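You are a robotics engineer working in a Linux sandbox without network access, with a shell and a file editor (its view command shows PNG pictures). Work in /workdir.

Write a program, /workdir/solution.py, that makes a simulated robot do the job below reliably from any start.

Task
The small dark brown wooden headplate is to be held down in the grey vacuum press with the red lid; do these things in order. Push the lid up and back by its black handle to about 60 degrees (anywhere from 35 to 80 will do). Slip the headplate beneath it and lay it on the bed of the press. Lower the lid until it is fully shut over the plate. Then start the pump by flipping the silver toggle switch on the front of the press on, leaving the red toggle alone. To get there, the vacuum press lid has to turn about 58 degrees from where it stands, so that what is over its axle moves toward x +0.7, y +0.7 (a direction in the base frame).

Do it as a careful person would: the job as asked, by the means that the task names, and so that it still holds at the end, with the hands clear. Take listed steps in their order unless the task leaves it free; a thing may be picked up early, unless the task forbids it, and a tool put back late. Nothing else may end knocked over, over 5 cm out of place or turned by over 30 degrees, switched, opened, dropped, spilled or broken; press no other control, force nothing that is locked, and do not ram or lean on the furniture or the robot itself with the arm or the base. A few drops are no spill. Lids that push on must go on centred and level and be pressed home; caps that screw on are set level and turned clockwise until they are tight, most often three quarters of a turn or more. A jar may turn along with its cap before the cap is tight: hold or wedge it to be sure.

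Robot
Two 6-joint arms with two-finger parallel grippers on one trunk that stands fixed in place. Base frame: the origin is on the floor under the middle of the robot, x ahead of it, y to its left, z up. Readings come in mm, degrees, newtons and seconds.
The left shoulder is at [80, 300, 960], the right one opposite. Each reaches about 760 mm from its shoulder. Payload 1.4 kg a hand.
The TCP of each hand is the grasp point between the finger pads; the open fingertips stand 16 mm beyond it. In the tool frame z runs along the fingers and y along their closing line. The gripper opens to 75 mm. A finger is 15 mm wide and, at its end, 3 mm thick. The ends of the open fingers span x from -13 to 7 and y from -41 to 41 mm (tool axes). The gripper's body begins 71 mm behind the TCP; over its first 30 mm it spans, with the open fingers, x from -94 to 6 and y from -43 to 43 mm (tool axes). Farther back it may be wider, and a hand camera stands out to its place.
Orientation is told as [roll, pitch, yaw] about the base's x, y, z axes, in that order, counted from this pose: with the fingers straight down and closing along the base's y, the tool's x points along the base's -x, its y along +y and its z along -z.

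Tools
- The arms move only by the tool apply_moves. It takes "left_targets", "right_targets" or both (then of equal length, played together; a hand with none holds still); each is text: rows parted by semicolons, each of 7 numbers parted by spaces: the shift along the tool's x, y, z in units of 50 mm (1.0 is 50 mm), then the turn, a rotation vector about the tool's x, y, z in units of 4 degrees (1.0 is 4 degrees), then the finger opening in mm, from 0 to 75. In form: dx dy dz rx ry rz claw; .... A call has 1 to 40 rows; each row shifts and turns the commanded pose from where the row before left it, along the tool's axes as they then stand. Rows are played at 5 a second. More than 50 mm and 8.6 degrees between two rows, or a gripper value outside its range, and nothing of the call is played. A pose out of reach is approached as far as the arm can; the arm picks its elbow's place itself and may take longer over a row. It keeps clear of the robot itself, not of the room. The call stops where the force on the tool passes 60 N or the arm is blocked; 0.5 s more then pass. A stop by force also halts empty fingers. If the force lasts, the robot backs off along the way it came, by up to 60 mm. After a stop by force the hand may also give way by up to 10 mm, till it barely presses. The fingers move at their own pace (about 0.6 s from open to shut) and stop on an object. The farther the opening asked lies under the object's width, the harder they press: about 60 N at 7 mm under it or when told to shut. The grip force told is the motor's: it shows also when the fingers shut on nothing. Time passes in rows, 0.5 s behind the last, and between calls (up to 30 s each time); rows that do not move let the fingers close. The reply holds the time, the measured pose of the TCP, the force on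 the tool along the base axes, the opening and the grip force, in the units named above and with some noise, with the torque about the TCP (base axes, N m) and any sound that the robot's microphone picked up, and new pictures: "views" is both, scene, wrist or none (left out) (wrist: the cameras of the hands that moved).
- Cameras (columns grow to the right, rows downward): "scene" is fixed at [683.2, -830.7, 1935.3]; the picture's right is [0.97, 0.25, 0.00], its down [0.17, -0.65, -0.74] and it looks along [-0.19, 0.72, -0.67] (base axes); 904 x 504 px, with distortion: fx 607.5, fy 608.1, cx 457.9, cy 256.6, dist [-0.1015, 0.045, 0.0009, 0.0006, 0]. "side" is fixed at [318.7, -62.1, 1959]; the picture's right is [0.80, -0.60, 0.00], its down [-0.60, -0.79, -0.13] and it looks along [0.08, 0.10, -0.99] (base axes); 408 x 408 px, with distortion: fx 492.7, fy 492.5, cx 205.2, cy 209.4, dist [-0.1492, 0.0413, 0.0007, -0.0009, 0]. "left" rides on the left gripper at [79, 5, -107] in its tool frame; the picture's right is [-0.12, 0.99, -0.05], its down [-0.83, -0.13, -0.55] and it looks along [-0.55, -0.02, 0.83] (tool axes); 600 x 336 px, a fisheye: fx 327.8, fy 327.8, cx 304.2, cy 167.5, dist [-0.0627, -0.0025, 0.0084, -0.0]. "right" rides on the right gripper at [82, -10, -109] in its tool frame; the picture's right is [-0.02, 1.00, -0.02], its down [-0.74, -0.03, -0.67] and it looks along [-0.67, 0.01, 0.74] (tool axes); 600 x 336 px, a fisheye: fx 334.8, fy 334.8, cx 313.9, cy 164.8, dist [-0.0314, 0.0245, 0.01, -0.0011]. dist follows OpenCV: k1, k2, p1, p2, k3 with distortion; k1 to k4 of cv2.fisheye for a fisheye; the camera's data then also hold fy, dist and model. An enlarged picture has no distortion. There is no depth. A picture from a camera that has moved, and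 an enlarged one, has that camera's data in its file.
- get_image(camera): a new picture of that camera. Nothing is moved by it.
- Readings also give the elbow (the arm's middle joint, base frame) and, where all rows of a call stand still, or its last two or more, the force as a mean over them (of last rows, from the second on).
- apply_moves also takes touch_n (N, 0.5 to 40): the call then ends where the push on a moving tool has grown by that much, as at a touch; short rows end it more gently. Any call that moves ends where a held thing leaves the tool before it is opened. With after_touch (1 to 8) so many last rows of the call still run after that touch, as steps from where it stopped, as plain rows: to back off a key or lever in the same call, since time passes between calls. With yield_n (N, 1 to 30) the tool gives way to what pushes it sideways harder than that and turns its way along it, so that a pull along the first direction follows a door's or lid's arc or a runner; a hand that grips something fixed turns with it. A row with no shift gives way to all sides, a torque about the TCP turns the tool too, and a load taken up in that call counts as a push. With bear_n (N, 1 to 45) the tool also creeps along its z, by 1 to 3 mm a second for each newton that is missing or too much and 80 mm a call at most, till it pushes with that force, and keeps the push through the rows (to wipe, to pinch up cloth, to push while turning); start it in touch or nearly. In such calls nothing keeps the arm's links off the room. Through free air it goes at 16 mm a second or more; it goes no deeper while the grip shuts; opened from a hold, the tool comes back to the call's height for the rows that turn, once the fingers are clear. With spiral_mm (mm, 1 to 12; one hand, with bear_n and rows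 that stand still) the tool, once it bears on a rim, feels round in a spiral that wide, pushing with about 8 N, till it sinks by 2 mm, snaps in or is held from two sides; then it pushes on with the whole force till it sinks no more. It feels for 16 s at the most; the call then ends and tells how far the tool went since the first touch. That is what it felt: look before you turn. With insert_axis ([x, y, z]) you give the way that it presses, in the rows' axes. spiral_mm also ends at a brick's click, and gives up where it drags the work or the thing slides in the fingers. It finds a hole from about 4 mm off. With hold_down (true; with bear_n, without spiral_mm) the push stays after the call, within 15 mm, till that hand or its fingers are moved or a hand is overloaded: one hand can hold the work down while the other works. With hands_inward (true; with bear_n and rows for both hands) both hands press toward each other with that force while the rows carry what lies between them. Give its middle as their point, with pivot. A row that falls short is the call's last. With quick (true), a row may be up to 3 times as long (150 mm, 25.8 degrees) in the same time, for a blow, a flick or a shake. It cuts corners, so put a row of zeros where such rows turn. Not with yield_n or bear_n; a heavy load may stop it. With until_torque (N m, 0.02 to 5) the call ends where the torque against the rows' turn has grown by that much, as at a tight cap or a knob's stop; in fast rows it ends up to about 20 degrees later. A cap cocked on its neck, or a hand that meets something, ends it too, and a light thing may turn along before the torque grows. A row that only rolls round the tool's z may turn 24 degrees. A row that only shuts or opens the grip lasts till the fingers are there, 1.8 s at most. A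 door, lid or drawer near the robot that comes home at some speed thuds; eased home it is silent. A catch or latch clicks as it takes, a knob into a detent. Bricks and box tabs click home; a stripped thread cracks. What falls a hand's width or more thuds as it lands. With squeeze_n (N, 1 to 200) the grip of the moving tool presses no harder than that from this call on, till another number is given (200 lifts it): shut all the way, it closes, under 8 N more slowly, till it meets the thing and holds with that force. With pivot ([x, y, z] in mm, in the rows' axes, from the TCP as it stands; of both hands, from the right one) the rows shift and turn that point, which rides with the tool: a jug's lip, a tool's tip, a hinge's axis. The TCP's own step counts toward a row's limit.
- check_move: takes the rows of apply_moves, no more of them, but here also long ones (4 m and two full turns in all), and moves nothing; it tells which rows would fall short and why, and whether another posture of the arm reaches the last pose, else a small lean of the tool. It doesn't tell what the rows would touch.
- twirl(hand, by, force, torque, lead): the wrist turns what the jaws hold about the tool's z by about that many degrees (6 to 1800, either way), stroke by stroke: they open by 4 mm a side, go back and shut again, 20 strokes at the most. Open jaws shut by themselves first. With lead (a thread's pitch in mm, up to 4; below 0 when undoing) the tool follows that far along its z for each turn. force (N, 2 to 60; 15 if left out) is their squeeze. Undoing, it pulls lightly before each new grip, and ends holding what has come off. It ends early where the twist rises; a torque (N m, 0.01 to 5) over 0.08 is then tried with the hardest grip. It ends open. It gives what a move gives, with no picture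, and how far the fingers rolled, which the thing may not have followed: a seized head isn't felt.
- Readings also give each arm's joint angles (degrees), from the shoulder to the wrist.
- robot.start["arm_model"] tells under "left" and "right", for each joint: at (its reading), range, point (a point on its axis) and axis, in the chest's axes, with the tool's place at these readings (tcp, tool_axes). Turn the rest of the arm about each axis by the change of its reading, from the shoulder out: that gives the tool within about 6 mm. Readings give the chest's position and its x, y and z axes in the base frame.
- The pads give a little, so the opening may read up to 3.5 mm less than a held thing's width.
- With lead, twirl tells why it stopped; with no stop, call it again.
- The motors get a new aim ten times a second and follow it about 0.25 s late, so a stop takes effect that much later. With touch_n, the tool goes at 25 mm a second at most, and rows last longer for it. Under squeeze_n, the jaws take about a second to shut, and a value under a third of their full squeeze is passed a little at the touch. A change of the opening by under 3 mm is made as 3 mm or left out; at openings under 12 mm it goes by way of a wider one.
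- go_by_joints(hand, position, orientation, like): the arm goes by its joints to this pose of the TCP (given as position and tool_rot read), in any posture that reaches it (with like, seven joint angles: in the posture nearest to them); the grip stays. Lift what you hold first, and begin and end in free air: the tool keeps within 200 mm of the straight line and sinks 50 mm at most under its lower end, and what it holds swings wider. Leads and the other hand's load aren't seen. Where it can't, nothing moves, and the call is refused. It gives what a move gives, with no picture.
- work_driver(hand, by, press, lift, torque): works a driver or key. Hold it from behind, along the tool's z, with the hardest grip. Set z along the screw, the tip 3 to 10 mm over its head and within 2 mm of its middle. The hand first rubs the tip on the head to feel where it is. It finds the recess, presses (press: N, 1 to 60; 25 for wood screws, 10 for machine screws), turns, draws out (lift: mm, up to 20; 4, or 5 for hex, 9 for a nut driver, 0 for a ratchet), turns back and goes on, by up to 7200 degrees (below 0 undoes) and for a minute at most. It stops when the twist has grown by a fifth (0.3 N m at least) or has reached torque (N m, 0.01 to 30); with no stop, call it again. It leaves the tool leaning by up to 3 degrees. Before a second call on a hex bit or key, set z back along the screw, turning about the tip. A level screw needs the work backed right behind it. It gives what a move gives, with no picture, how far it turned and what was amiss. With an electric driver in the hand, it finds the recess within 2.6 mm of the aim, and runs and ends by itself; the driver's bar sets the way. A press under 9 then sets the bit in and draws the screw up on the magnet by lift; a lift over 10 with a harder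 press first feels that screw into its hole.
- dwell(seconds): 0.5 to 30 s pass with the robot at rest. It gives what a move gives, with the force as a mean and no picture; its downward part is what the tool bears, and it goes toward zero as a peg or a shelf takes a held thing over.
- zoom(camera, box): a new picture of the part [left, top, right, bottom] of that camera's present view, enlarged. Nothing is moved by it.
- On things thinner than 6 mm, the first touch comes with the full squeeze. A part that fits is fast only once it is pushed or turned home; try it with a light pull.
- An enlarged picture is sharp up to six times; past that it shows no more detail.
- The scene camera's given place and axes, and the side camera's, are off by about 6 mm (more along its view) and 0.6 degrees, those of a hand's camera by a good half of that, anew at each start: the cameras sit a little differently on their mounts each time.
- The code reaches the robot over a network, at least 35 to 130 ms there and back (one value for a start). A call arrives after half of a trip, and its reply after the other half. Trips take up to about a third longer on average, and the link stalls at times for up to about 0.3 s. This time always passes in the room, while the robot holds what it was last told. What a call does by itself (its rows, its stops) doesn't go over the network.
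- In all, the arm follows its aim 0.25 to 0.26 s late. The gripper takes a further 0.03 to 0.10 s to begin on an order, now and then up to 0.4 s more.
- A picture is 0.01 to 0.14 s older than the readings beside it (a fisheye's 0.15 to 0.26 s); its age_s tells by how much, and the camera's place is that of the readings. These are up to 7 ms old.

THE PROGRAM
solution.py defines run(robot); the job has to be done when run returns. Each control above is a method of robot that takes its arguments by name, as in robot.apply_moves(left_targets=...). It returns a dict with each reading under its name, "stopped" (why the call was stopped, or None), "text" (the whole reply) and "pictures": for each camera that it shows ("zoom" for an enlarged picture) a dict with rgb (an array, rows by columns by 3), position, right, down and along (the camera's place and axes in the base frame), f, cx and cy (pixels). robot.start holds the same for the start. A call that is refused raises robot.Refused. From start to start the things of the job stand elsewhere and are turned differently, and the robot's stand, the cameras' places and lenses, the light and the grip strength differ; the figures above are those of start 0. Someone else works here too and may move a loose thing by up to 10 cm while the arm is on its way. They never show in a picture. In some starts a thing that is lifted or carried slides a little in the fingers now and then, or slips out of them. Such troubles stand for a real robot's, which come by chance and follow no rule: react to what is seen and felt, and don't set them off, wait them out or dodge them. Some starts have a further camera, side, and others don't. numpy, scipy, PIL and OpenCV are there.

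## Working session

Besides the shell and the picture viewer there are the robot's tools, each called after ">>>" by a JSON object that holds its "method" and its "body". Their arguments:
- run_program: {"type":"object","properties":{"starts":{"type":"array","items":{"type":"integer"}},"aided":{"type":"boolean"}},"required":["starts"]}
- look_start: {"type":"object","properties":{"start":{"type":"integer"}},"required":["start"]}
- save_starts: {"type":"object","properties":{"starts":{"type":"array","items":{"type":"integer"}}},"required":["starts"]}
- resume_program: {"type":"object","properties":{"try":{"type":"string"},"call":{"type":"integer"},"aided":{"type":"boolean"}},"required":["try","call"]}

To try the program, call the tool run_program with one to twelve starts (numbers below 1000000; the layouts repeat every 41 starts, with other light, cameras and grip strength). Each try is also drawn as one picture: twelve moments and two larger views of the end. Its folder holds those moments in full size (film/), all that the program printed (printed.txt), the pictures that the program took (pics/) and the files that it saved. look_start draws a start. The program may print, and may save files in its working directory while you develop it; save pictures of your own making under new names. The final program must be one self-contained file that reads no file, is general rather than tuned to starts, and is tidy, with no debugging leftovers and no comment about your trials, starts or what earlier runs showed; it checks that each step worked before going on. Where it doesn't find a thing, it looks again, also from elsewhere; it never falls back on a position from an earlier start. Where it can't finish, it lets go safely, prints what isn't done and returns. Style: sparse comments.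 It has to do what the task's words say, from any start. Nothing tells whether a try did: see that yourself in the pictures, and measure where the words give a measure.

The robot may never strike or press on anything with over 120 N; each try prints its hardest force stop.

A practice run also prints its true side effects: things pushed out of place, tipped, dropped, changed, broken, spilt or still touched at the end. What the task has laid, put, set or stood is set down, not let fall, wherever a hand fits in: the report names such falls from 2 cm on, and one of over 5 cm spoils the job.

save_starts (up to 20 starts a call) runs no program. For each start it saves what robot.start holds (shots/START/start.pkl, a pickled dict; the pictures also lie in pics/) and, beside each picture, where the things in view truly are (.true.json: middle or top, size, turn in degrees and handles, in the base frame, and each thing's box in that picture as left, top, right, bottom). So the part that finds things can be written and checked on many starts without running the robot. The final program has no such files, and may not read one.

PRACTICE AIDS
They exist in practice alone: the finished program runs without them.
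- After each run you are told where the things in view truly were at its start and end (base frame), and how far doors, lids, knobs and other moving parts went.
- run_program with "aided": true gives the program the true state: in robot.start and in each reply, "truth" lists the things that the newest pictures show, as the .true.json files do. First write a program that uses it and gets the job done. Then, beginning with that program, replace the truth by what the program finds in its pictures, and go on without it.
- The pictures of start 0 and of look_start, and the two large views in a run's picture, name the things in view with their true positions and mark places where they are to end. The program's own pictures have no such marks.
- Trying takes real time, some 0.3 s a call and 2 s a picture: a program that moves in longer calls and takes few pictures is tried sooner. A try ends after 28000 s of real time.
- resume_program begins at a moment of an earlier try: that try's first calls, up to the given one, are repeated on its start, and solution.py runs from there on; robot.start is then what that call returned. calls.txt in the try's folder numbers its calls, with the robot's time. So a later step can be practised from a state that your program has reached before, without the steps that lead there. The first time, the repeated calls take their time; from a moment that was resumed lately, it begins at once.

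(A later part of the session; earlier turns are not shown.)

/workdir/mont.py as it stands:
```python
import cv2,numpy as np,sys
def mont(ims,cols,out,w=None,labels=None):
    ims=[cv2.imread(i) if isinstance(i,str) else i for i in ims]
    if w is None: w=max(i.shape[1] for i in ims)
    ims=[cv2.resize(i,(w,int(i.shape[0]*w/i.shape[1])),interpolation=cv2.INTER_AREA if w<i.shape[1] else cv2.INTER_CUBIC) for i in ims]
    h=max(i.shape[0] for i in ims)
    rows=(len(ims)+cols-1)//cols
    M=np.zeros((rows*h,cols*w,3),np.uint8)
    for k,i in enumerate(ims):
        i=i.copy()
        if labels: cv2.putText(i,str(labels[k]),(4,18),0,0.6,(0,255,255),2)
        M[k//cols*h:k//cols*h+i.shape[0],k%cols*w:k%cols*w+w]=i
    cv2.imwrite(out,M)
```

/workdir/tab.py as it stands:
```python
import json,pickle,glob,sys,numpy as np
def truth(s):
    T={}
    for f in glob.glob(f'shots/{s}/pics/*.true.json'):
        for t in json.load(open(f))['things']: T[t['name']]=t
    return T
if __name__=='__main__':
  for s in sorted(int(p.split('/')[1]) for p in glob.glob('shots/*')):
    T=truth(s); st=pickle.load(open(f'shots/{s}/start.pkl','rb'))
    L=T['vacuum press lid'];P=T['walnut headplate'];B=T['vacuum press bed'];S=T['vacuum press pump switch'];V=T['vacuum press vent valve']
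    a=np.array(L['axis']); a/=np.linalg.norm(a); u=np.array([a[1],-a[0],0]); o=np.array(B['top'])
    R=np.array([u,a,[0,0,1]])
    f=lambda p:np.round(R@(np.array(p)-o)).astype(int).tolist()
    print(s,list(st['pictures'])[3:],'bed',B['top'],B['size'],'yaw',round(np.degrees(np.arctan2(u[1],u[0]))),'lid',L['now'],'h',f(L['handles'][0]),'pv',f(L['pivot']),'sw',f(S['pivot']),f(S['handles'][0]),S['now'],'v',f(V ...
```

View /workdir/v/a.png

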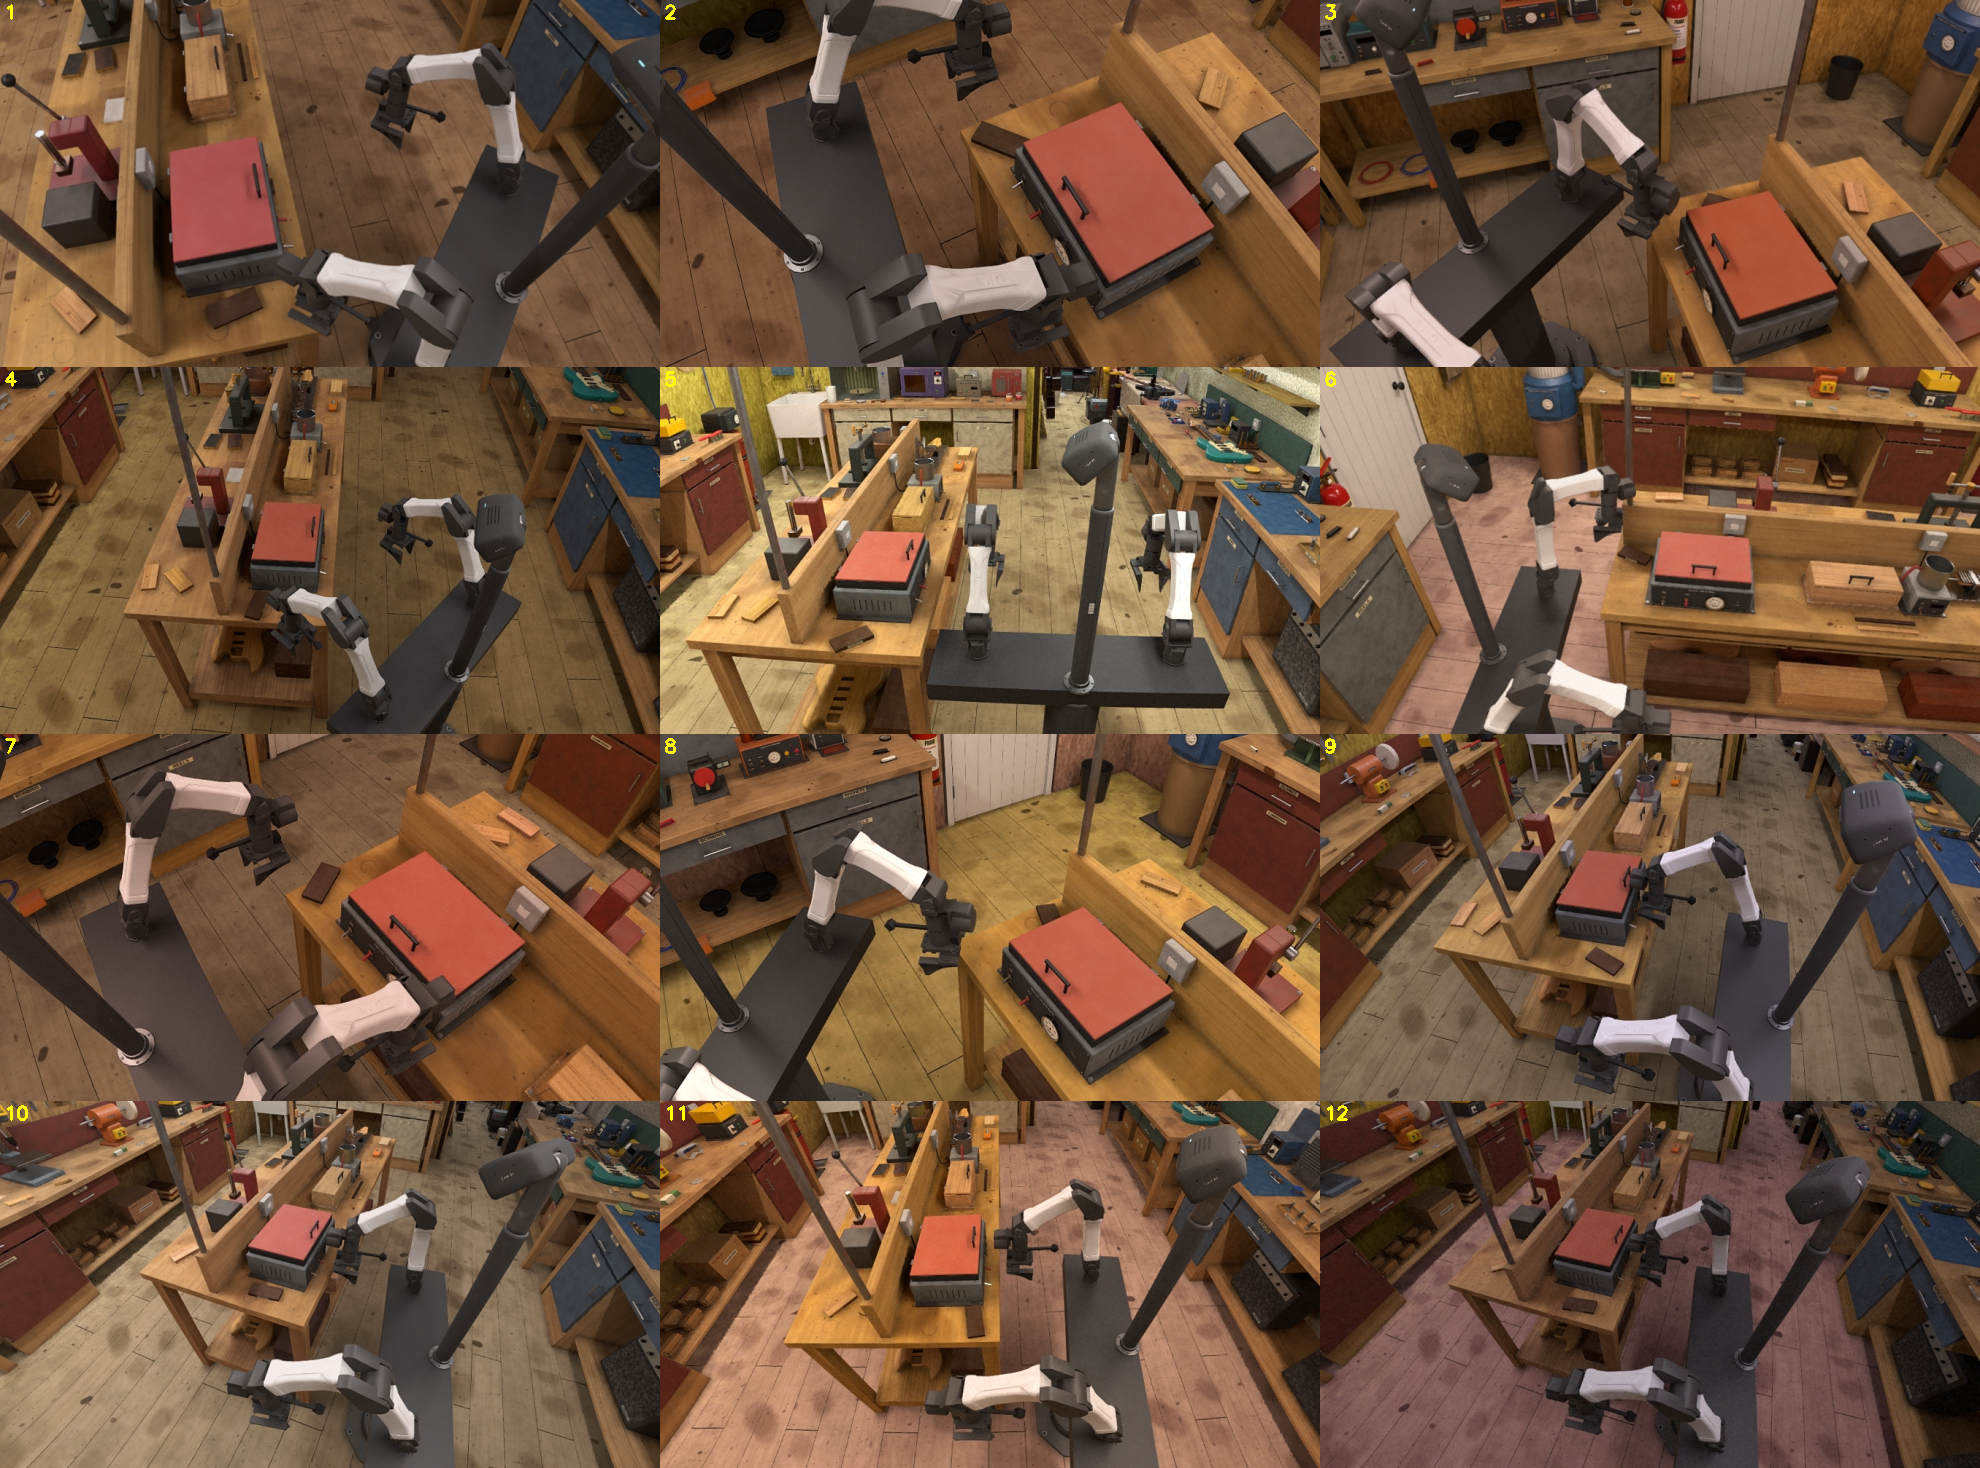

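View /workdir/v/b.png

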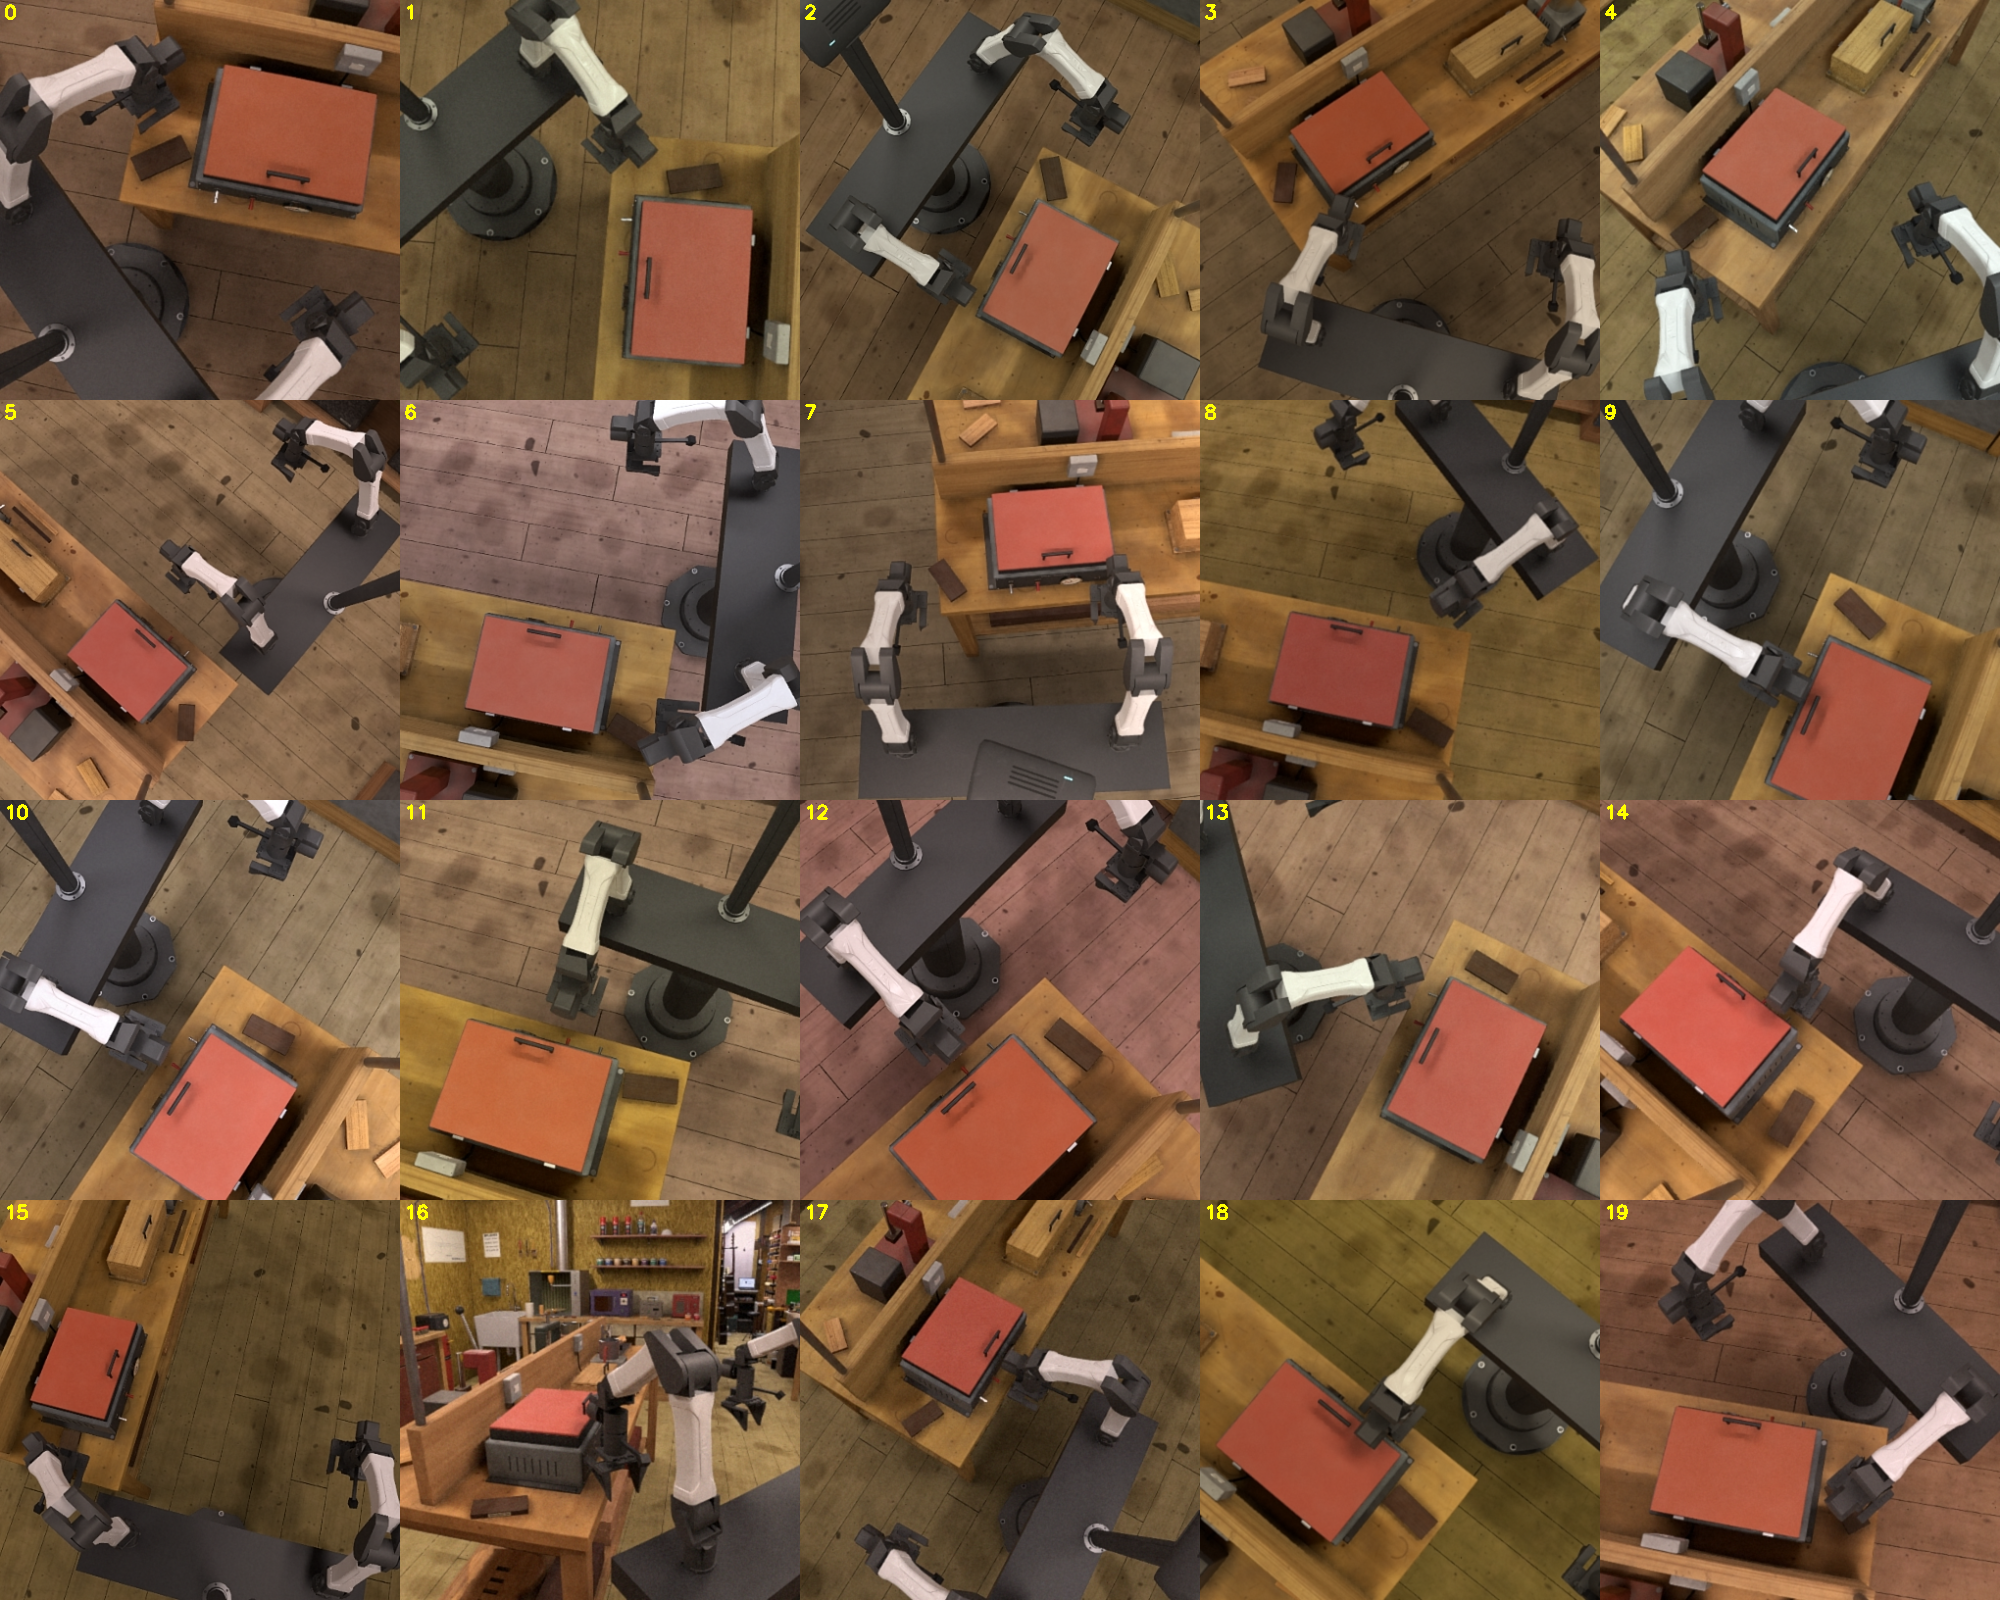

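```bash
cd /workdir; cat > solution.py <<'E'
import numpy as np, cv2, pickle
def proj(p,X):
    d=np.array(X,float)-p['position']; z=d@p['along']
    x,y=d@p['right']/z,d@p['down']/z
    r2=x*x+y*y; k=p['dist']; s=1+k[0]*r2+k[1]*r2*r2
    return np.array([p['cx']+p['f']*x*s,p['cy']+p['f']*y*s]),p['f']/z
def run(robot):
    st=robot.start
    print(st['truth'])
    T={t['name']:t for t in st['truth']}
    out=[]
    for cam in ('scene','side'):
        p=st['pictures'][cam]
        for X,r in ((np.array(T['vacuum press bed']['top'])-[0,0,40],260),(T['vacuum press pump switch']['pivot'],110),(np.array(st['left_position'])+[0,0,110],200),(np.array(st['right_position'])+[0,0,110],200),(T['walnut headplate']['centre'],120)):
            c,s=proj(p,X)
            b=[int(c[0]-r*s),int(c[1]-r*s),int(c[0]+r*s),int(c[1]+r*s)]
            try:
                z=robot.zoom(camera=cam,box=b)
                print(b,{k:(v if k!='rgb' else v.shape) for k,v in z['pictures']['zoom'].items()},list(z))
            except robot.Refused as e: print(e)
    print(z['text'])
    print(robot.check_move(left_targets='0 0 -4 0 0 0 75; 0 0 0 0 -20 0 75; 0 0 10 0 0 0 75'))
    print([a for a in dir(robot) if not a.startswith('_')])
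E
```

```text
(no output)
```

>>> {"method": "run_program", "body": {"starts": [7,6], "aided": true}}

```text
start 7: the program ran to its end; ended at 1 s after 11 calls; force stops 0; side effects: none; picture: runs/003_start7/film.png
truly, at the start (base frame, mm): vacuum press lid middle [655.0, -132.0, 996.0], turned to -0.0 degrees (shut 0.0, open 95.0); walnut headplate middle [551.0, 184.0, 858.0], turned -146.0 degrees; vacuum press bed top [657.0, -132.0, 965.0], turned -87.0 degrees; vacuum press pump switch middle [502.0, -11.0, 896.0], turned to -0.0 degrees (shut 0.0, open 50.0); vacuum press vent valve middle [507.0, -91.0, 896.0], turned to -0.0 degrees (shut 0.0, open 50.0); vacuum press diaphragm middle [657.0, -132.0, 990.0], slid to -0.0 (shut 0.0, open 20.0)
truly, at the end (base frame, mm): vacuum press lid middle [655.0, -132.0, 996.0], turned to -0.0 degrees (shut 0.0, open 95.0); walnut headplate middle [551.0, 184.0, 858.0], turned -146.0 degrees; vacuum press bed top [657.0, -132.0, 965.0], turned -87.0 degrees; vacuum press pump switch middle [502.0, -11.0, 896.0], turned to -0.0 degrees (shut 0.0, open 50.0); vacuum press vent valve middle [507.0, -91.0, 896.0], turned to -0.0 degrees (shut 0.0, open 50.0); vacuum press diaphragm middle [657.0, -132.0, 990.0], slid to -0.0 (shut 0.0, open 20.0)
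truly, parts that move: vacuum press lid turns from 0 (shut) to 95 (open) degrees: -0 at the start, -0 to -0 on the way, -0 at the end; vacuum press pump switch turns from 0 (shut) to 50 (open) degrees: -0 at the start, -0 to -0 on the way, -0 at the end; vacuum press vent valve turns from 0 (shut) to 50 (open) degrees: -0 at the start, -0 to -0 on the way, -0 at the end; vacuum press diaphragm slides from 0 (shut) to 20 (open) mm: -0 at the start, -0 to -0 on the way, -0 at the end
.2917]), 'along': array([ 0.2916, -0.0092, -0.9565]), 'f': 1304.6, 'cx': 505.9, 'cy': 139.0, 'age_s': 0.033, 'rgb': (408, 408, 3)} ['stopped', 'text', '2.64 times; it has an f, cx and cy of its own', 'truth', 'pictures']
[247, 144, 398, 294] {'position': array([  69.1,   12.7, 2264. ]), 'right': array([-0.0314, -0.9995,  0.    ]), 'down': array([-0.956 ,  0.03  , -0.2917]), 'along': array([ 0.2916, -0.0092, -0.9565]), 'f': 1311.2, 'cx': -95.9, 'cy': 156.2, 'age_s': 0.029, 'rgb': (408, 408, 3)} ['stopped', 'text', '2.66 times; it has an f, cx and cy of its own', 'truth', 'pictures']
[109, 146, 189, 226] {'position': array([  69.1,   12.7, 2264. ]), 'right': array([-0.0314, -0.9995,  0.    ]), 'down': array([-0.956 ,  0.03  , -0.2917]), 'along': array([ 0.2916, -0.0092, -0.9565]), 'f': 2499.7, 'cx': 519.3, 'cy': 282.8, 'age_s': 0.036, 'rgb': (408, 408, 3)} ['stopped', 'text', '5.07 times; it has an f, cx and cy of its own', 'truth', 'pictures']
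5.07 times; it has an f, cx and cy of its own
{'stopped': None, 'text': 'left hand would fall short: row 1, 2, 3 (row 1: joint 4 at its end (1 is at the shoulder); short by 75.0 mm and 0.0 degrees; no clear posture reaches the last pose from here)', 'left hand would fall short': 'row 1, 2, 3 (row 1: joint 4 at its end (1 is at the shoulder); short by 75.0 mm and 0.0 degrees; no clear posture reaches the last pose from here)', 'truth': [{'name': 'vacuum press lid', 'centre': [655.0, -132.0, 996.0], 'handles': [[557.0, -138.0, 1033.0]], 'moves': 'turns', 'axis': [-0.06, 1.0, 0.0], 'pivot': [781.0, -125.0, 993.0], 'now': -0.0, 'shut_open': [0.0, 95.0]}, {'name': 'walnut headplate', 'centre': [551.0, 184.0, 858.0], 'size': [130.0, 60.0, 14.0], 'yaw': -146.0, 'tilt': 0, 'foot_top_z': [851.0, 865.0]}, {'name': 'vacuum press bed', 'top': [657.0, -132.0, 965.0], 'size': [260.0, 180.0], 'yaw': -87.0}, {'name': 'vacuum press pump switch', 'centre': [502.0, -11.0, 896.0], 'handles': [[496.0, -11.0, 893.0]], 'moves': 'turns', 'axis': [-0.06, 1.0, 0.0], 'pivot': [518.0, -10.0, 903.0], 'now': -0.0, 'shut_open': [0.0, 50.0]}, {'name': 'vacuum press vent valve', 'centre': [507.0, -91.0, 896.0], 'handles': [[501.0, -91.0, 893.0]], 'moves': 'turns', 'axis': [-0.06, 1.0, 0.0], 'pivot': [522.0, -90.0, 903.0], 'now': -0.0, 'shut_open': [0.0, 50.0]}, {'name': 'vacuum press diaphragm', 'centre': [657.0, -132.0, 990.0], 'moves': 'slides', 'axis': [0.0, 0.0, -1.0], 'now': -0.0, 'shut_open': [0.0, 20.0]}], 'pictures': {}}
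['Refused', 'start']

start 6: the program ran to its end; ended at 1 s after 11 calls; force stops 0; side effects: none; picture: runs/003_start6/film.png
truly, at the start (base frame, mm): vacuum press lid middle [636.0, 382.0, 1013.0], turned to -0.0 degrees (shut 0.0, open 95.0); walnut headplate middle [370.0, 518.0, 875.0], turned -23.0 degrees; vacuum press bed top [636.0, 384.0, 982.0], turned -2.0 degrees; vacuum press pump switch middle [500.0, 241.0, 912.0], turned to -0.0 degrees (shut 0.0, open 50.0); vacuum press vent valve middle [580.0, 238.0, 912.0], turned to -0.0 degrees (shut 0.0, open 50.0)
truly, at the end (base frame, mm): vacuum press lid middle [636.0, 382.0, 1013.0], turned to -0.0 degrees (shut 0.0, open 95.0); walnut headplate middle [370.0, 518.0, 875.0], turned -23.0 degrees; vacuum press bed top [636.0, 384.0, 982.0], turned -2.0 degrees; vacuum press pump switch middle [500.0, 241.0, 912.0], turned to -0.0 degrees (shut 0.0, open 50.0); vacuum press vent valve middle [580.0, 238.0, 912.0], turned to -0.0 degrees (shut 0.0, open 50.0)
truly, parts that move: vacuum press lid turns from 0 (shut) to 95 (open) degrees: -0 at the start, -0 to -0 on the way, -0 at the end; vacuum press pump switch turns from 0 (shut) to 50 (open) degrees: -0 at the start, -0 to -0 on the way, -0 at the end; vacuum press vent valve turns from 0 (shut) to 50 (open) degrees: -0 at the start, -0 to -0 on the way, -0 at the end
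x': 335.9, 'cy': 47.2, 'age_s': 0.102, 'rgb': (408, 408, 3)} ['stopped', 'text', '2.02 times; it has an f, cx and cy of its own', 'truth', 'pictures']
[162, 199, 243, 280] {'position': array([ 470.6,  346.1, 2112.5]), 'right': array([-0.9902, -0.1399,  0.    ]), 'down': array([-0.1381,  0.9774, -0.1598]), 'along': array([ 0.0224, -0.1583, -0.9871]), 'f': 2191.8, 'cx': 239.6, 'cy': 22.0, 'age_s': 0.112, 'rgb': (408, 408, 3)} ['stopped', 'text', '5.01 times; it has an f, cx and cy of its own', 'truth', 'pictures']
436 is not a number from 0 to 408
-27 is not a number from 0 to 408
[193, 297, 281, 385] {'position': array([ 470.6,  346.1, 2112.5]), 'right': array([-0.9902, -0.1399,  0.    ]), 'down': array([-0.1381,  0.9774, -0.1598]), 'along': array([ 0.0224, -0.1583, -0.9871]), 'f': 1959.4, 'cx': 78.1, 'cy': -421.7, 'age_s': 0.12, 'rgb': (408, 408, 3)} ['stopped', 'text', '4.48 times; it has an f, cx and cy of its own', 'truth', 'pictures']
4.48 times; it has an f, cx and cy of its own
{'stopped': None, 'text': 'left hand would fall short: row 1, 2, 3 (row 1: joint 4 at its end (1 is at the shoulder); short by 199.0 mm and 0.0 degrees; no clear posture reaches the last pose from here; it does with the tool turned by [4.0, -21.0, 21.0] degrees about the base axes)', 'left hand would fall short': 'row 1, 2, 3 (row 1: joint 4 at its end (1 is at the shoulder); short by 199.0 mm and 0.0 degrees; no clear posture reaches the last pose from here; it does with the tool turned by [4.0, -21.0, 21.0] degrees about the base axes)', 'truth': [{'name': 'vacuum press lid', 'centre': [636.0, 382.0, 1013.0], 'handles': [[632.0, 284.0, 1050.0]], 'moves': 'turns', 'axis': [-1.0, 0.04, 0.0], 'pivot': [641.0, 507.0, 1010.0], 'now': -0.0, 'shut_open': [0.0, 95.0]}, {'name': 'walnut headplate',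 'centre': [370.0, 518.0, 875.0], 'size': [130.0, 60.0, 14.0], 'yaw': -23.0, 'tilt': 0, 'foot_top_z': [868.0, 882.0]}, {'name': 'vacuum press bed', 'top': [636.0, 384.0, 982.0], 'size': [260.0, 180.0], 'yaw': -2.0}, {'name': 'vacuum press pump switch', 'centre': [500.0, 241.0, 912.0], 'handles': [[500.0, 235.0, 910.0]], 'moves': 'turns', 'axis': [-1.0, 0.04, 0.0], 'pivot': [501.0, 257.0, 920.0], 'now': -0.0, 'shut_open': [0.0, 50.0]}, {'name': 'vacuum press vent valve', 'centre': [580.0, 238.0, 912.0], 'handles': [[580.0, 232.0, 910.0]], 'moves': 'turns', 'axis': [-1.0, 0.04, 0.0], 'pivot': [581.0, 254.0, 920.0], 'now': -0.0, 'shut_open': [0.0, 50.0]}], 'pictures': {}}
['Refused', 'start']
```

```bash
cd /workdir; ls runs/003_start7 runs/003_start7/pics runs/003_start6/pics runs/003_start7/film; cat runs/003_start7/calls.txt; cut -c1-60,200-400 runs/003_start7/printed.txt | head -8; python -c "
from mont import *
import glob
f=sorted(glob.glob('runs/003_start7/pics/*zoom*.png'));g=sorted(glob.glob('runs/003_start6/pics/*zoom*.png'))
mont(f[:4]+g[:3]+f[5:7],3,'v/a.png',660)
"
```

```text
runs/003_start6/pics:
000_left.json
000_left.png
000_right.json
000_right.png
000_scene.json
000_scene.png
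000_side.json
000_side.png
001_zoom.json
001_zoom.png
002_zoom.json
002_zoom.png
003_zoom.json
003_zoom.png
004_zoom.json
004_zoom.png
005_zoom.json
005_zoom.png
006_zoom.json
006_zoom.png
007_zoom.json
007_zoom.png

runs/003_start7:
calls.txt
film
film.png
pics
printed.txt
solution.py

runs/003_start7/film:
00_0s.png
01_0s.png
02_0s.png
03_0s.png
04_0s.png
05_0s.png
06_1s.png
07_1s.png
08_1s.png
09_1s.png
10_1s.png
11_1s.png

runs/003_start7/pics:
000_left.json
000_left.png
000_right.json
000_right.png
000_scene.json
000_scene.png
000_side.json
000_side.png
001_zoom.json
001_zoom.png
002_zoom.json
002_zoom.png
003_zoom.json
003_zoom.png
004_zoom.json
004_zoom.png
005_zoom.json
005_zoom.png
006_zoom.json
006_zoom.png
007_zoom.json
007_zoom.png
008_zoom.json
008_zoom.png
009_zoom.json
009_zoom.png
1 0.1 s zoom
2 0.2 s zoom
3 0.4 s zoom
4 0.6 s zoom
5 0.8 s zoom
6 0.9 s zoom
7 1.0 s zoom
8 1.1 s zoom
9 1.3 s zoom
10 1.4 s check_move
[{'name': 'vacuum press lid', 'centre': [655.0, -132.0, 996.open': [0.0, 95.0]}, {'name': 'walnut headplate', 'centre': [551.0, 184.0, 858.0], 'size': [130.0, 60.0, 14.0], 'yaw': -146.0, 'tilt': 0, 'foot_top_z': [851.0, 865.0]}, {'name': 'vacuum press bed', 'to
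[434, 123, 739, 427] {'position': array([ 169. , -468.5, 177, 'f': 932.9, 'cx': 219.4, 'cy': 218.4, 'age_s': 0.045, 'rgb': (506, 904, 3)} ['stopped', 'text', '1.58 times; it has an f, cx and cy of its own', 'truth', 'pictures']
[418, 204, 542, 329] {'position': array([ 169. , -468.5, 177, 'f': 2369.6, 'cx': 318.3, 'cy': 204.0, 'age_s': 0.051, 'rgb': (506, 904, 3)} ['stopped', 'text', '4.02 times; it has an f, cx and cy of its own', 'truth', 'pictures']
[226, 40, 445, 258] {'position': array([ 169. , -468.5, 1774 'f': 1304.8, 'cx': 710.7, 'cy': 498.5, 'age_s': 0.048, 'rgb': (506, 904, 3)} ['stopped', 'text', '2.21 times; it has an f, cx and cy of its own', 'truth', 'pictures']
567 is not a number from 0 to 504
[380, 143, 499, 263] {'position': array([ 169. , -468.5, 177, 'f': 2461.6, 'cx': 483.9, 'cy': 470.2, 'age_s': 0.041, 'rgb': (506, 904, 3)} ['stopped', 'text', '4.18 times; it has an f, cx and cy of its own', 'truth', 'pictures']
[165, 53, 341, 230] {'position': array([  69.1,   12.7, 2264 'f': 1124.9, 'cx': 107.0, 'cy': 342.6, 'age_s': 0.03, 'rgb': (408, 408, 3)} ['stopped', 'text', '2.28 times; it has an f, cx and cy of its own', 'truth', 'pictures']
[176, 152, 251, 228] {'position': array([  69.1,   12.7, 226, 'f': 2645.9, 'cx': 190.6, 'cy': 265.7, 'age_s': 0.026, 'rgb': (408, 408, 3)} ['stopped', 'text', '5.36 times; it has an f, cx and cy of its own', 'truth', 'pictures']
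```

View /workdir/v/a.png

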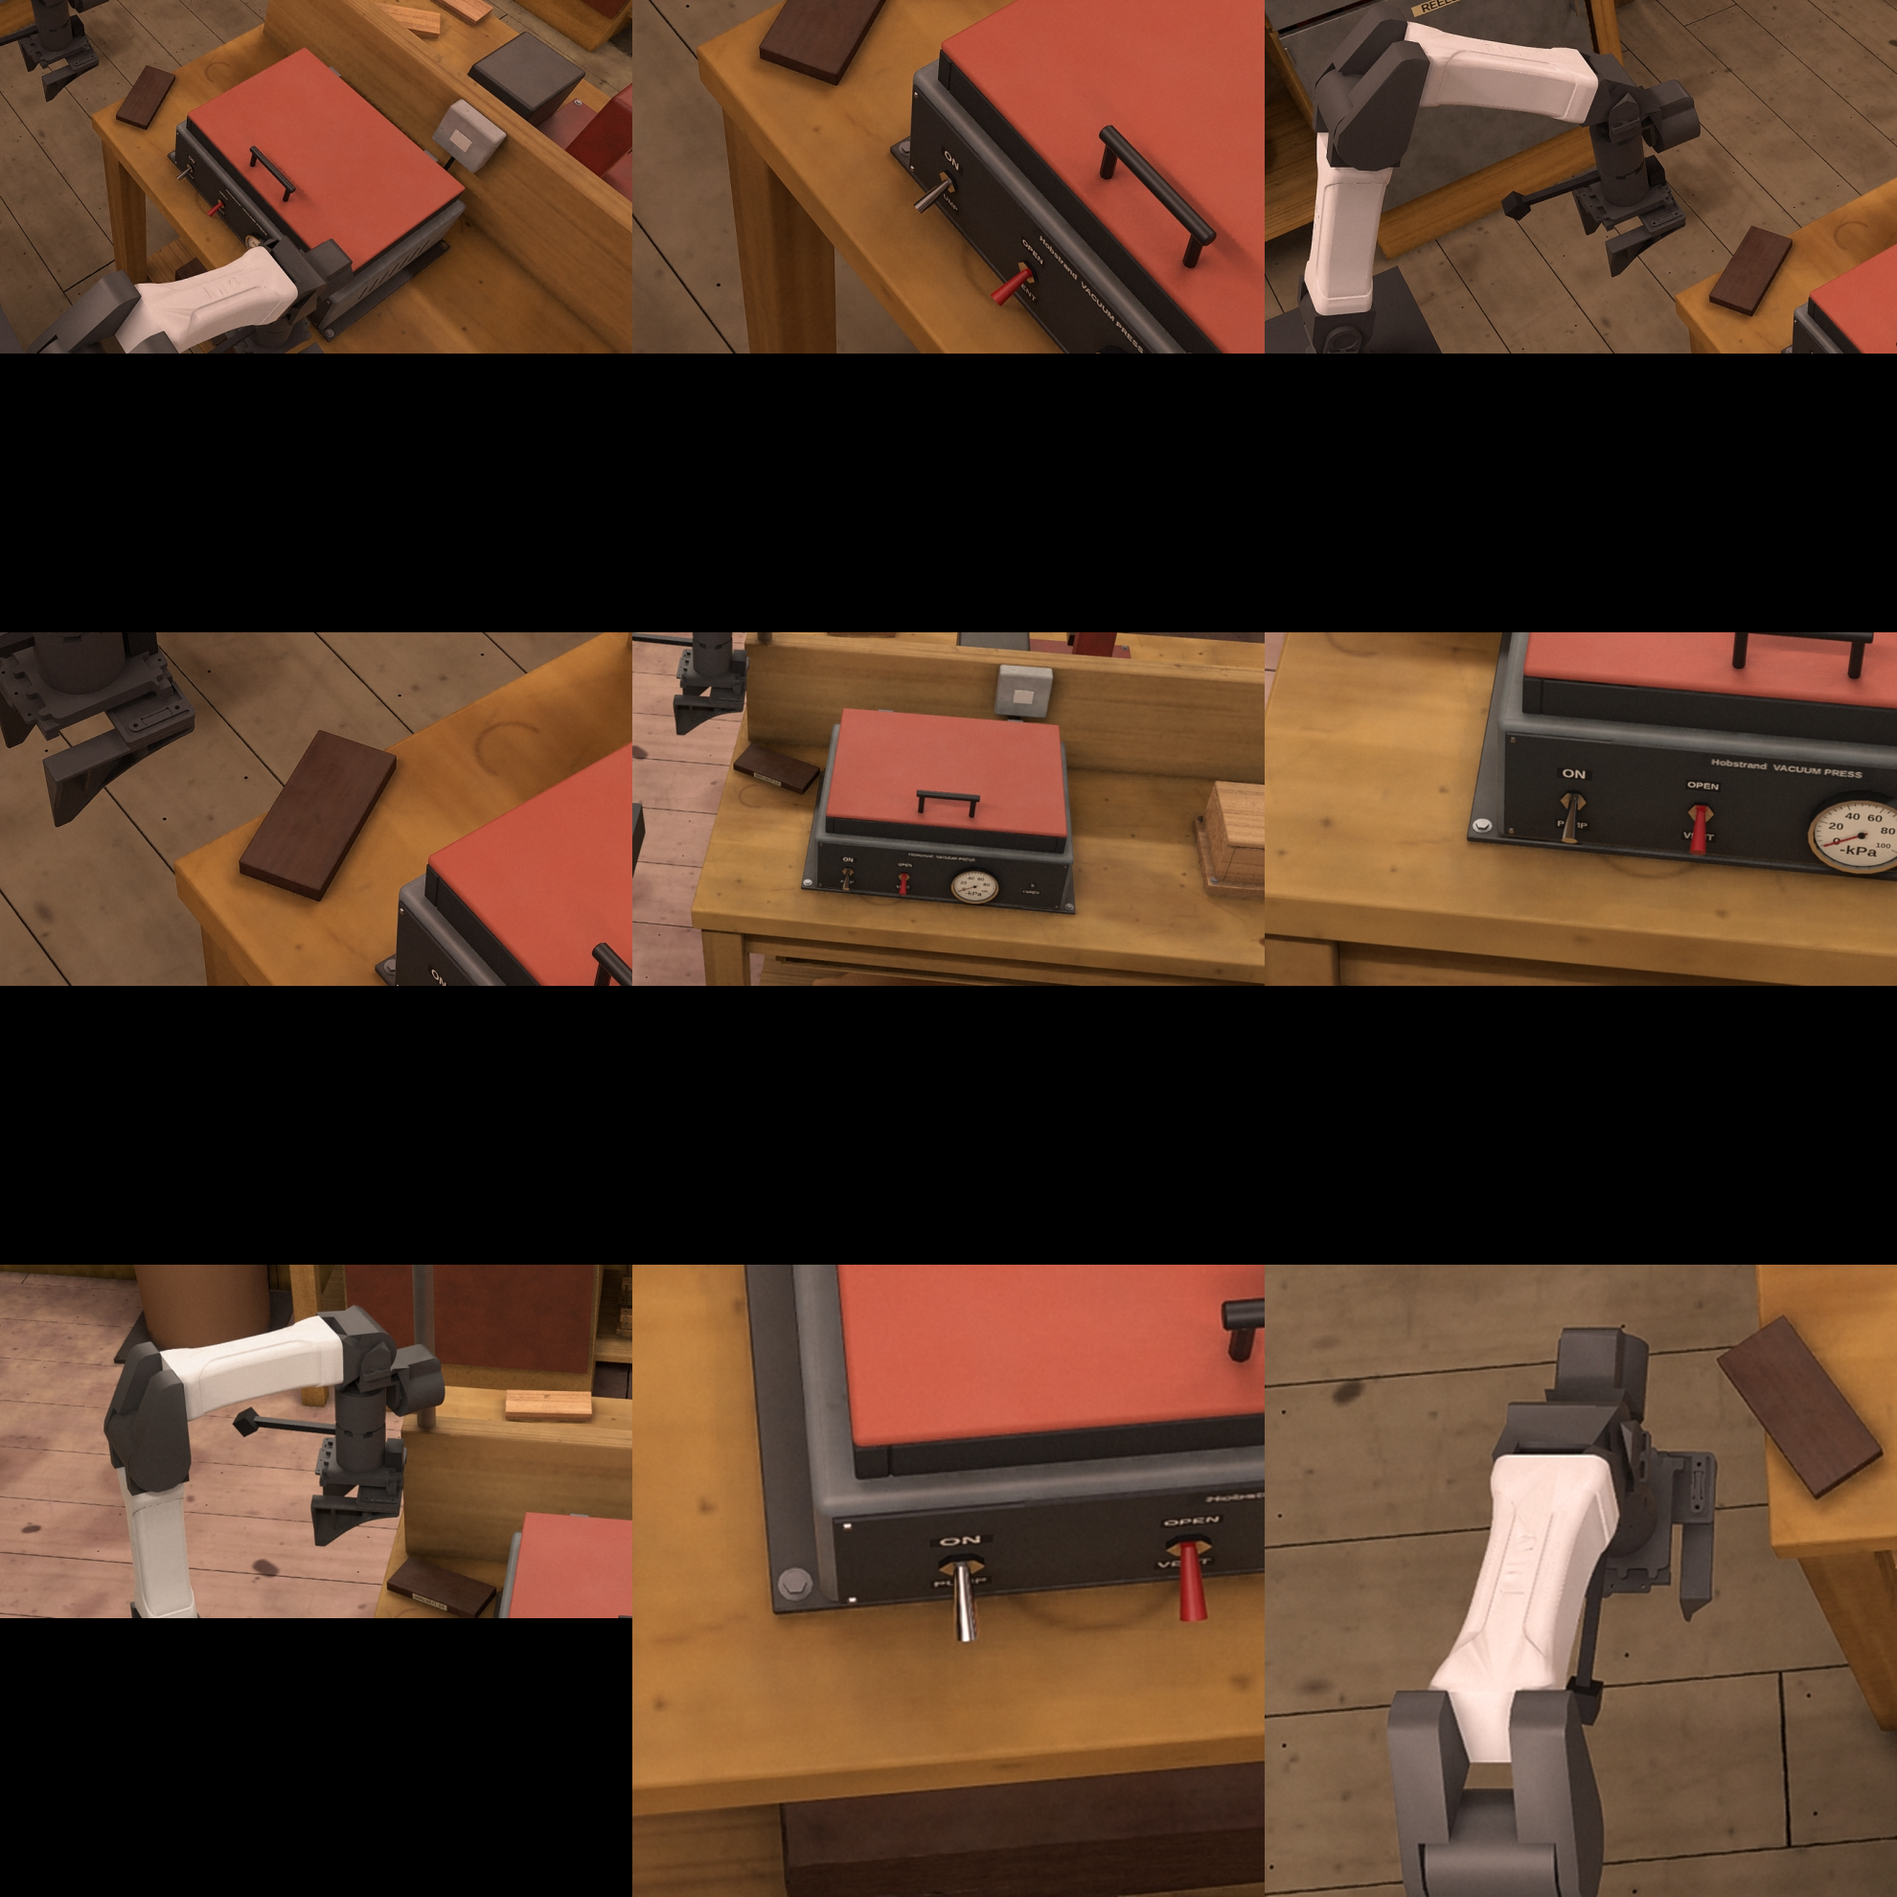

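```bash
cd /workdir; mkdir -p src; cat > src/a_geom.py <<'E'
import cv2
import numpy as np
from scipy.optimize import least_squares
from scipy.spatial.transform import Rotation

EX, EY, EZ = np.eye(3)


def unit(v):
    v = np.asarray(v, float)
    return v / np.maximum(np.linalg.norm(v, axis=-1, keepdims=True), 1e-12)


def turn(axis, degrees):
    """Rotation matrices about x, y or z (0, 1, 2), for one angle or an array."""
    a = np.radians(np.asarray(degrees, float))
    i, j = (axis + 1) % 3, (axis + 2) % 3
    m = np.zeros(a.shape + (3, 3))
    m[..., axis, axis] = 1
    m[..., i, i] = m[..., j, j] = np.cos(a)
    m[..., j, i] = np.sin(a)
    m[..., i, j] = -np.sin(a)
    return m


def frame(rot=np.eye(3), at=(0, 0, 0)):
    rot, at = np.asarray(rot, float), np.asarray(at, float)
    t = np.zeros(np.broadcast_shapes(rot.shape[:-2], at.shape[:-1]) + (4, 4))
    t[..., :3, :3], t[..., :3, 3], t[..., 3, 3] = rot, at, 1
    return t


def shift(x, y, z):
    return frame(at=(x, y, z))


def inv(t):
    rot = np.swapaxes(t[..., :3, :3], -1, -2)
    return frame(rot, -(rot @ t[..., :3, 3:])[..., 0])


def carry(t, points):
    points = np.asarray(points, float)
    if points.ndim == 1:
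        return t[..., :3, :3] @ points + t[..., :3, 3]
    return points @ np.swapaxes(t[..., :3, :3], -1, -2) + t[..., None, :3, 3]


def from_step(step):
    """Frame from a shift (mm) and a rotation vector (degrees)."""
    return frame(cv2.Rodrigues(np.radians(np.asarray(step[3:], float)))[0], step[:3])


def to_step(t):
    return np.r_[t[:3, 3], Rotation.from_matrix(t[:3, :3]).as_rotvec(degrees=True)]


def between(a, b, share):
    return a @ from_step(to_step(inv(a) @ b) * share)


def heading(t):
    return np.degrees(np.arctan2(t[1, 0], t[0, 0]))


class View:
    """A picture with its lens and the pose of its camera."""

    def __init__(self, picture):
        self.rgb = np.ascontiguousarray(picture["rgb"], np.uint8)
        self.size = np.array(self.rgb.shape[1::-1])
        axes = np.column_stack([picture[k] for k in ("right", "down", "along")])
        self.pose = frame(Rotation.from_matrix(axes).as_matrix(), picture["position"])
        self.focal = np.array([picture["f"], picture.get("fy") or picture["f"]], float)
        self.centre = np.array([picture["cx"], picture["cy"]], float)
        self.fisheye = picture.get("model") == "fisheye"
        dist = picture.get("dist")
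        self.dist = np.r_[[] if dist is None else dist, np.zeros(5)][:5]

    def pixels(self, points):
        """Pixels of points given in the camera's frame."""
        x, y, z = np.moveaxis(np.asarray(points, float), -1, 0)
        k = self.dist
        if self.fisheye:
            r = np.maximum(np.hypot(x, y), 1e-9)
            a = np.minimum(np.arctan2(r, z), 1.5)
            s = a * (1 + k[0] * a**2 + k[1] * a**4 + k[2] * a**6 + k[3] * a**8) / r
            u, v = x * s, y * s
        else:
            z = np.maximum(z, 0.6 * np.hypot(x, y) + 1e-6)
            x, y = x / z, y / z
            r2 = x * x + y * y
            s = 1 + k[0] * r2 + k[1] * r2**2 + k[4] * r2**3
            u = x * s + 2 * k[2] * x * y + k[3] * (r2 + 2 * x * x)
            v = y * s + k[2] * (r2 + 2 * y * y) + 2 * k[3] * x * y
        return np.stack([u, v], -1) * self.focal + self.centre

    def rays(self, pixels):
        """Unit rays, in the camera's frame, through pixels."""
        flat = ((np.asarray(pixels, float) - self.centre) / self.focal).reshape(-1, 1, 2)
        if self.fisheye:
            flat = cv2.fisheye.undistortPoints(flat, np.eye(3), self.dist[:4])
        else:
            flat = cv2.undistortPoints(flat, np.eye(3), self.dist)
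        return unit(np.c_[flat[:, 0], np.ones(len(flat))])

    def holds(self, pixels, border=0):
        return np.all((pixels >= border) & (pixels <= self.size - 1 - border), -1)
E
cat > dev.py <<'E'
import sys,json,pickle,glob
sys.path.insert(0,'src')
from a_geom import *
from tab import truth
from mont import mont
np.set_printoptions(precision=1,suppress=True,linewidth=170)
def load(path):
    d=json.load(open(path.replace('.png','.json'))); d['rgb']=cv2.imread(path)[...,::-1]; return View(d)
def press_truth(T):
    if not isinstance(T,dict): T={t['name']:t for t in T}
    L=T['vacuum press lid'];B=T['vacuum press bed'];S=T['vacuum press pump switch'];V=T['vacuum press vent valve']
    A=np.array([[0,0,0],[-100,0,68],[124,0,28],[-132,130,-62],[-132,50,-62],[-153.75,130,-72.1],[-153.75,50,-72.1]],float)
    X=np.array([B['top'],L['handles'][0],L['pivot'],S['pivot'],V['pivot'],S['handles'][0],V['handles'][0]],float)
    a=A-A.mean(0);x=X-X.mean(0)
    yaw=np.degrees(np.arctan2((a[:,0]*x[:,1]-a[:,1]*x[:,0]).sum(),(a[:,:2]*x[:,:2]).sum()))
    R=turn(2,yaw); return frame(R,X.mean(0)-R@A.mean(0))
def plate_truth(T):
    if not isinstance(T,dict): T={t['name']:t for t in T}
    P=T['walnut headplate']; return frame(turn(2,P['yaw']),P['centre'])
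def ortho(view,T,origin,e1,e2,r1,r2,s,grid=50):
    a=np.arange(r1[0],r1[1],1/s);b=np.arange(r2[0],r2[1],1/s)
    P=np.array(origin,float)+a[None,:,None]*np.array(e1)+b[:,None,None]*np.array(e2)
    px=view.pixels(carry(inv(view.pose)@T,P.reshape(-1,3))).reshape(len(b),len(a),2).astype(np.float32)
    im=cv2.remap(view.rgb[...,::-1].copy(),px[...,0],px[...,1],cv2.INTER_LINEAR)
    if grid:
      o=im.copy()
      for g in range(int(np.ceil(r1[0]/grid))*grid,int(r1[1]),grid):
        x=int(round((g-r1[0])*s));cv2.line(o,(x,0),(x,len(b)),(255,255,0),1);cv2.putText(o,str(g),(x+2,10),0,0.35,(255,255,255),1);cv2.putText(im,str(g),(x+2,10),0,0.35,(255,255,255),1)
      for g in range(int(np.ceil(r2[0]/grid))*grid,int(r2[1]),grid):
        y=int(round((g-r2[0])*s));cv2.line(o,(0,y),(len(a),y),(255,255,0),1);cv2.putText(o,str(g),(2,y-2),0,0.35,(255,255,255),1);cv2.putText(im,str(g),(2,y-2),0,0.35,(255,255,255),1)
      im=cv2.addWeighted(im,0.65,o,0.35,0)
    return im
E
python -c "
from dev import *
ims=[]
for s,n in ((7,'005'),(7,'001'),(6,'001'),(6,'005')):
    v=load(f'runs/003_start{s}/pics/{n}_zoom.png');T=press_truth(truth(s))
    ims.append(ortho(v,T,(0,0,34),-EY,-EX,(-220,220),(-160,160),1.6))
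mont(ims,2,'v/a.png')
"
```

```text
(no output)
```

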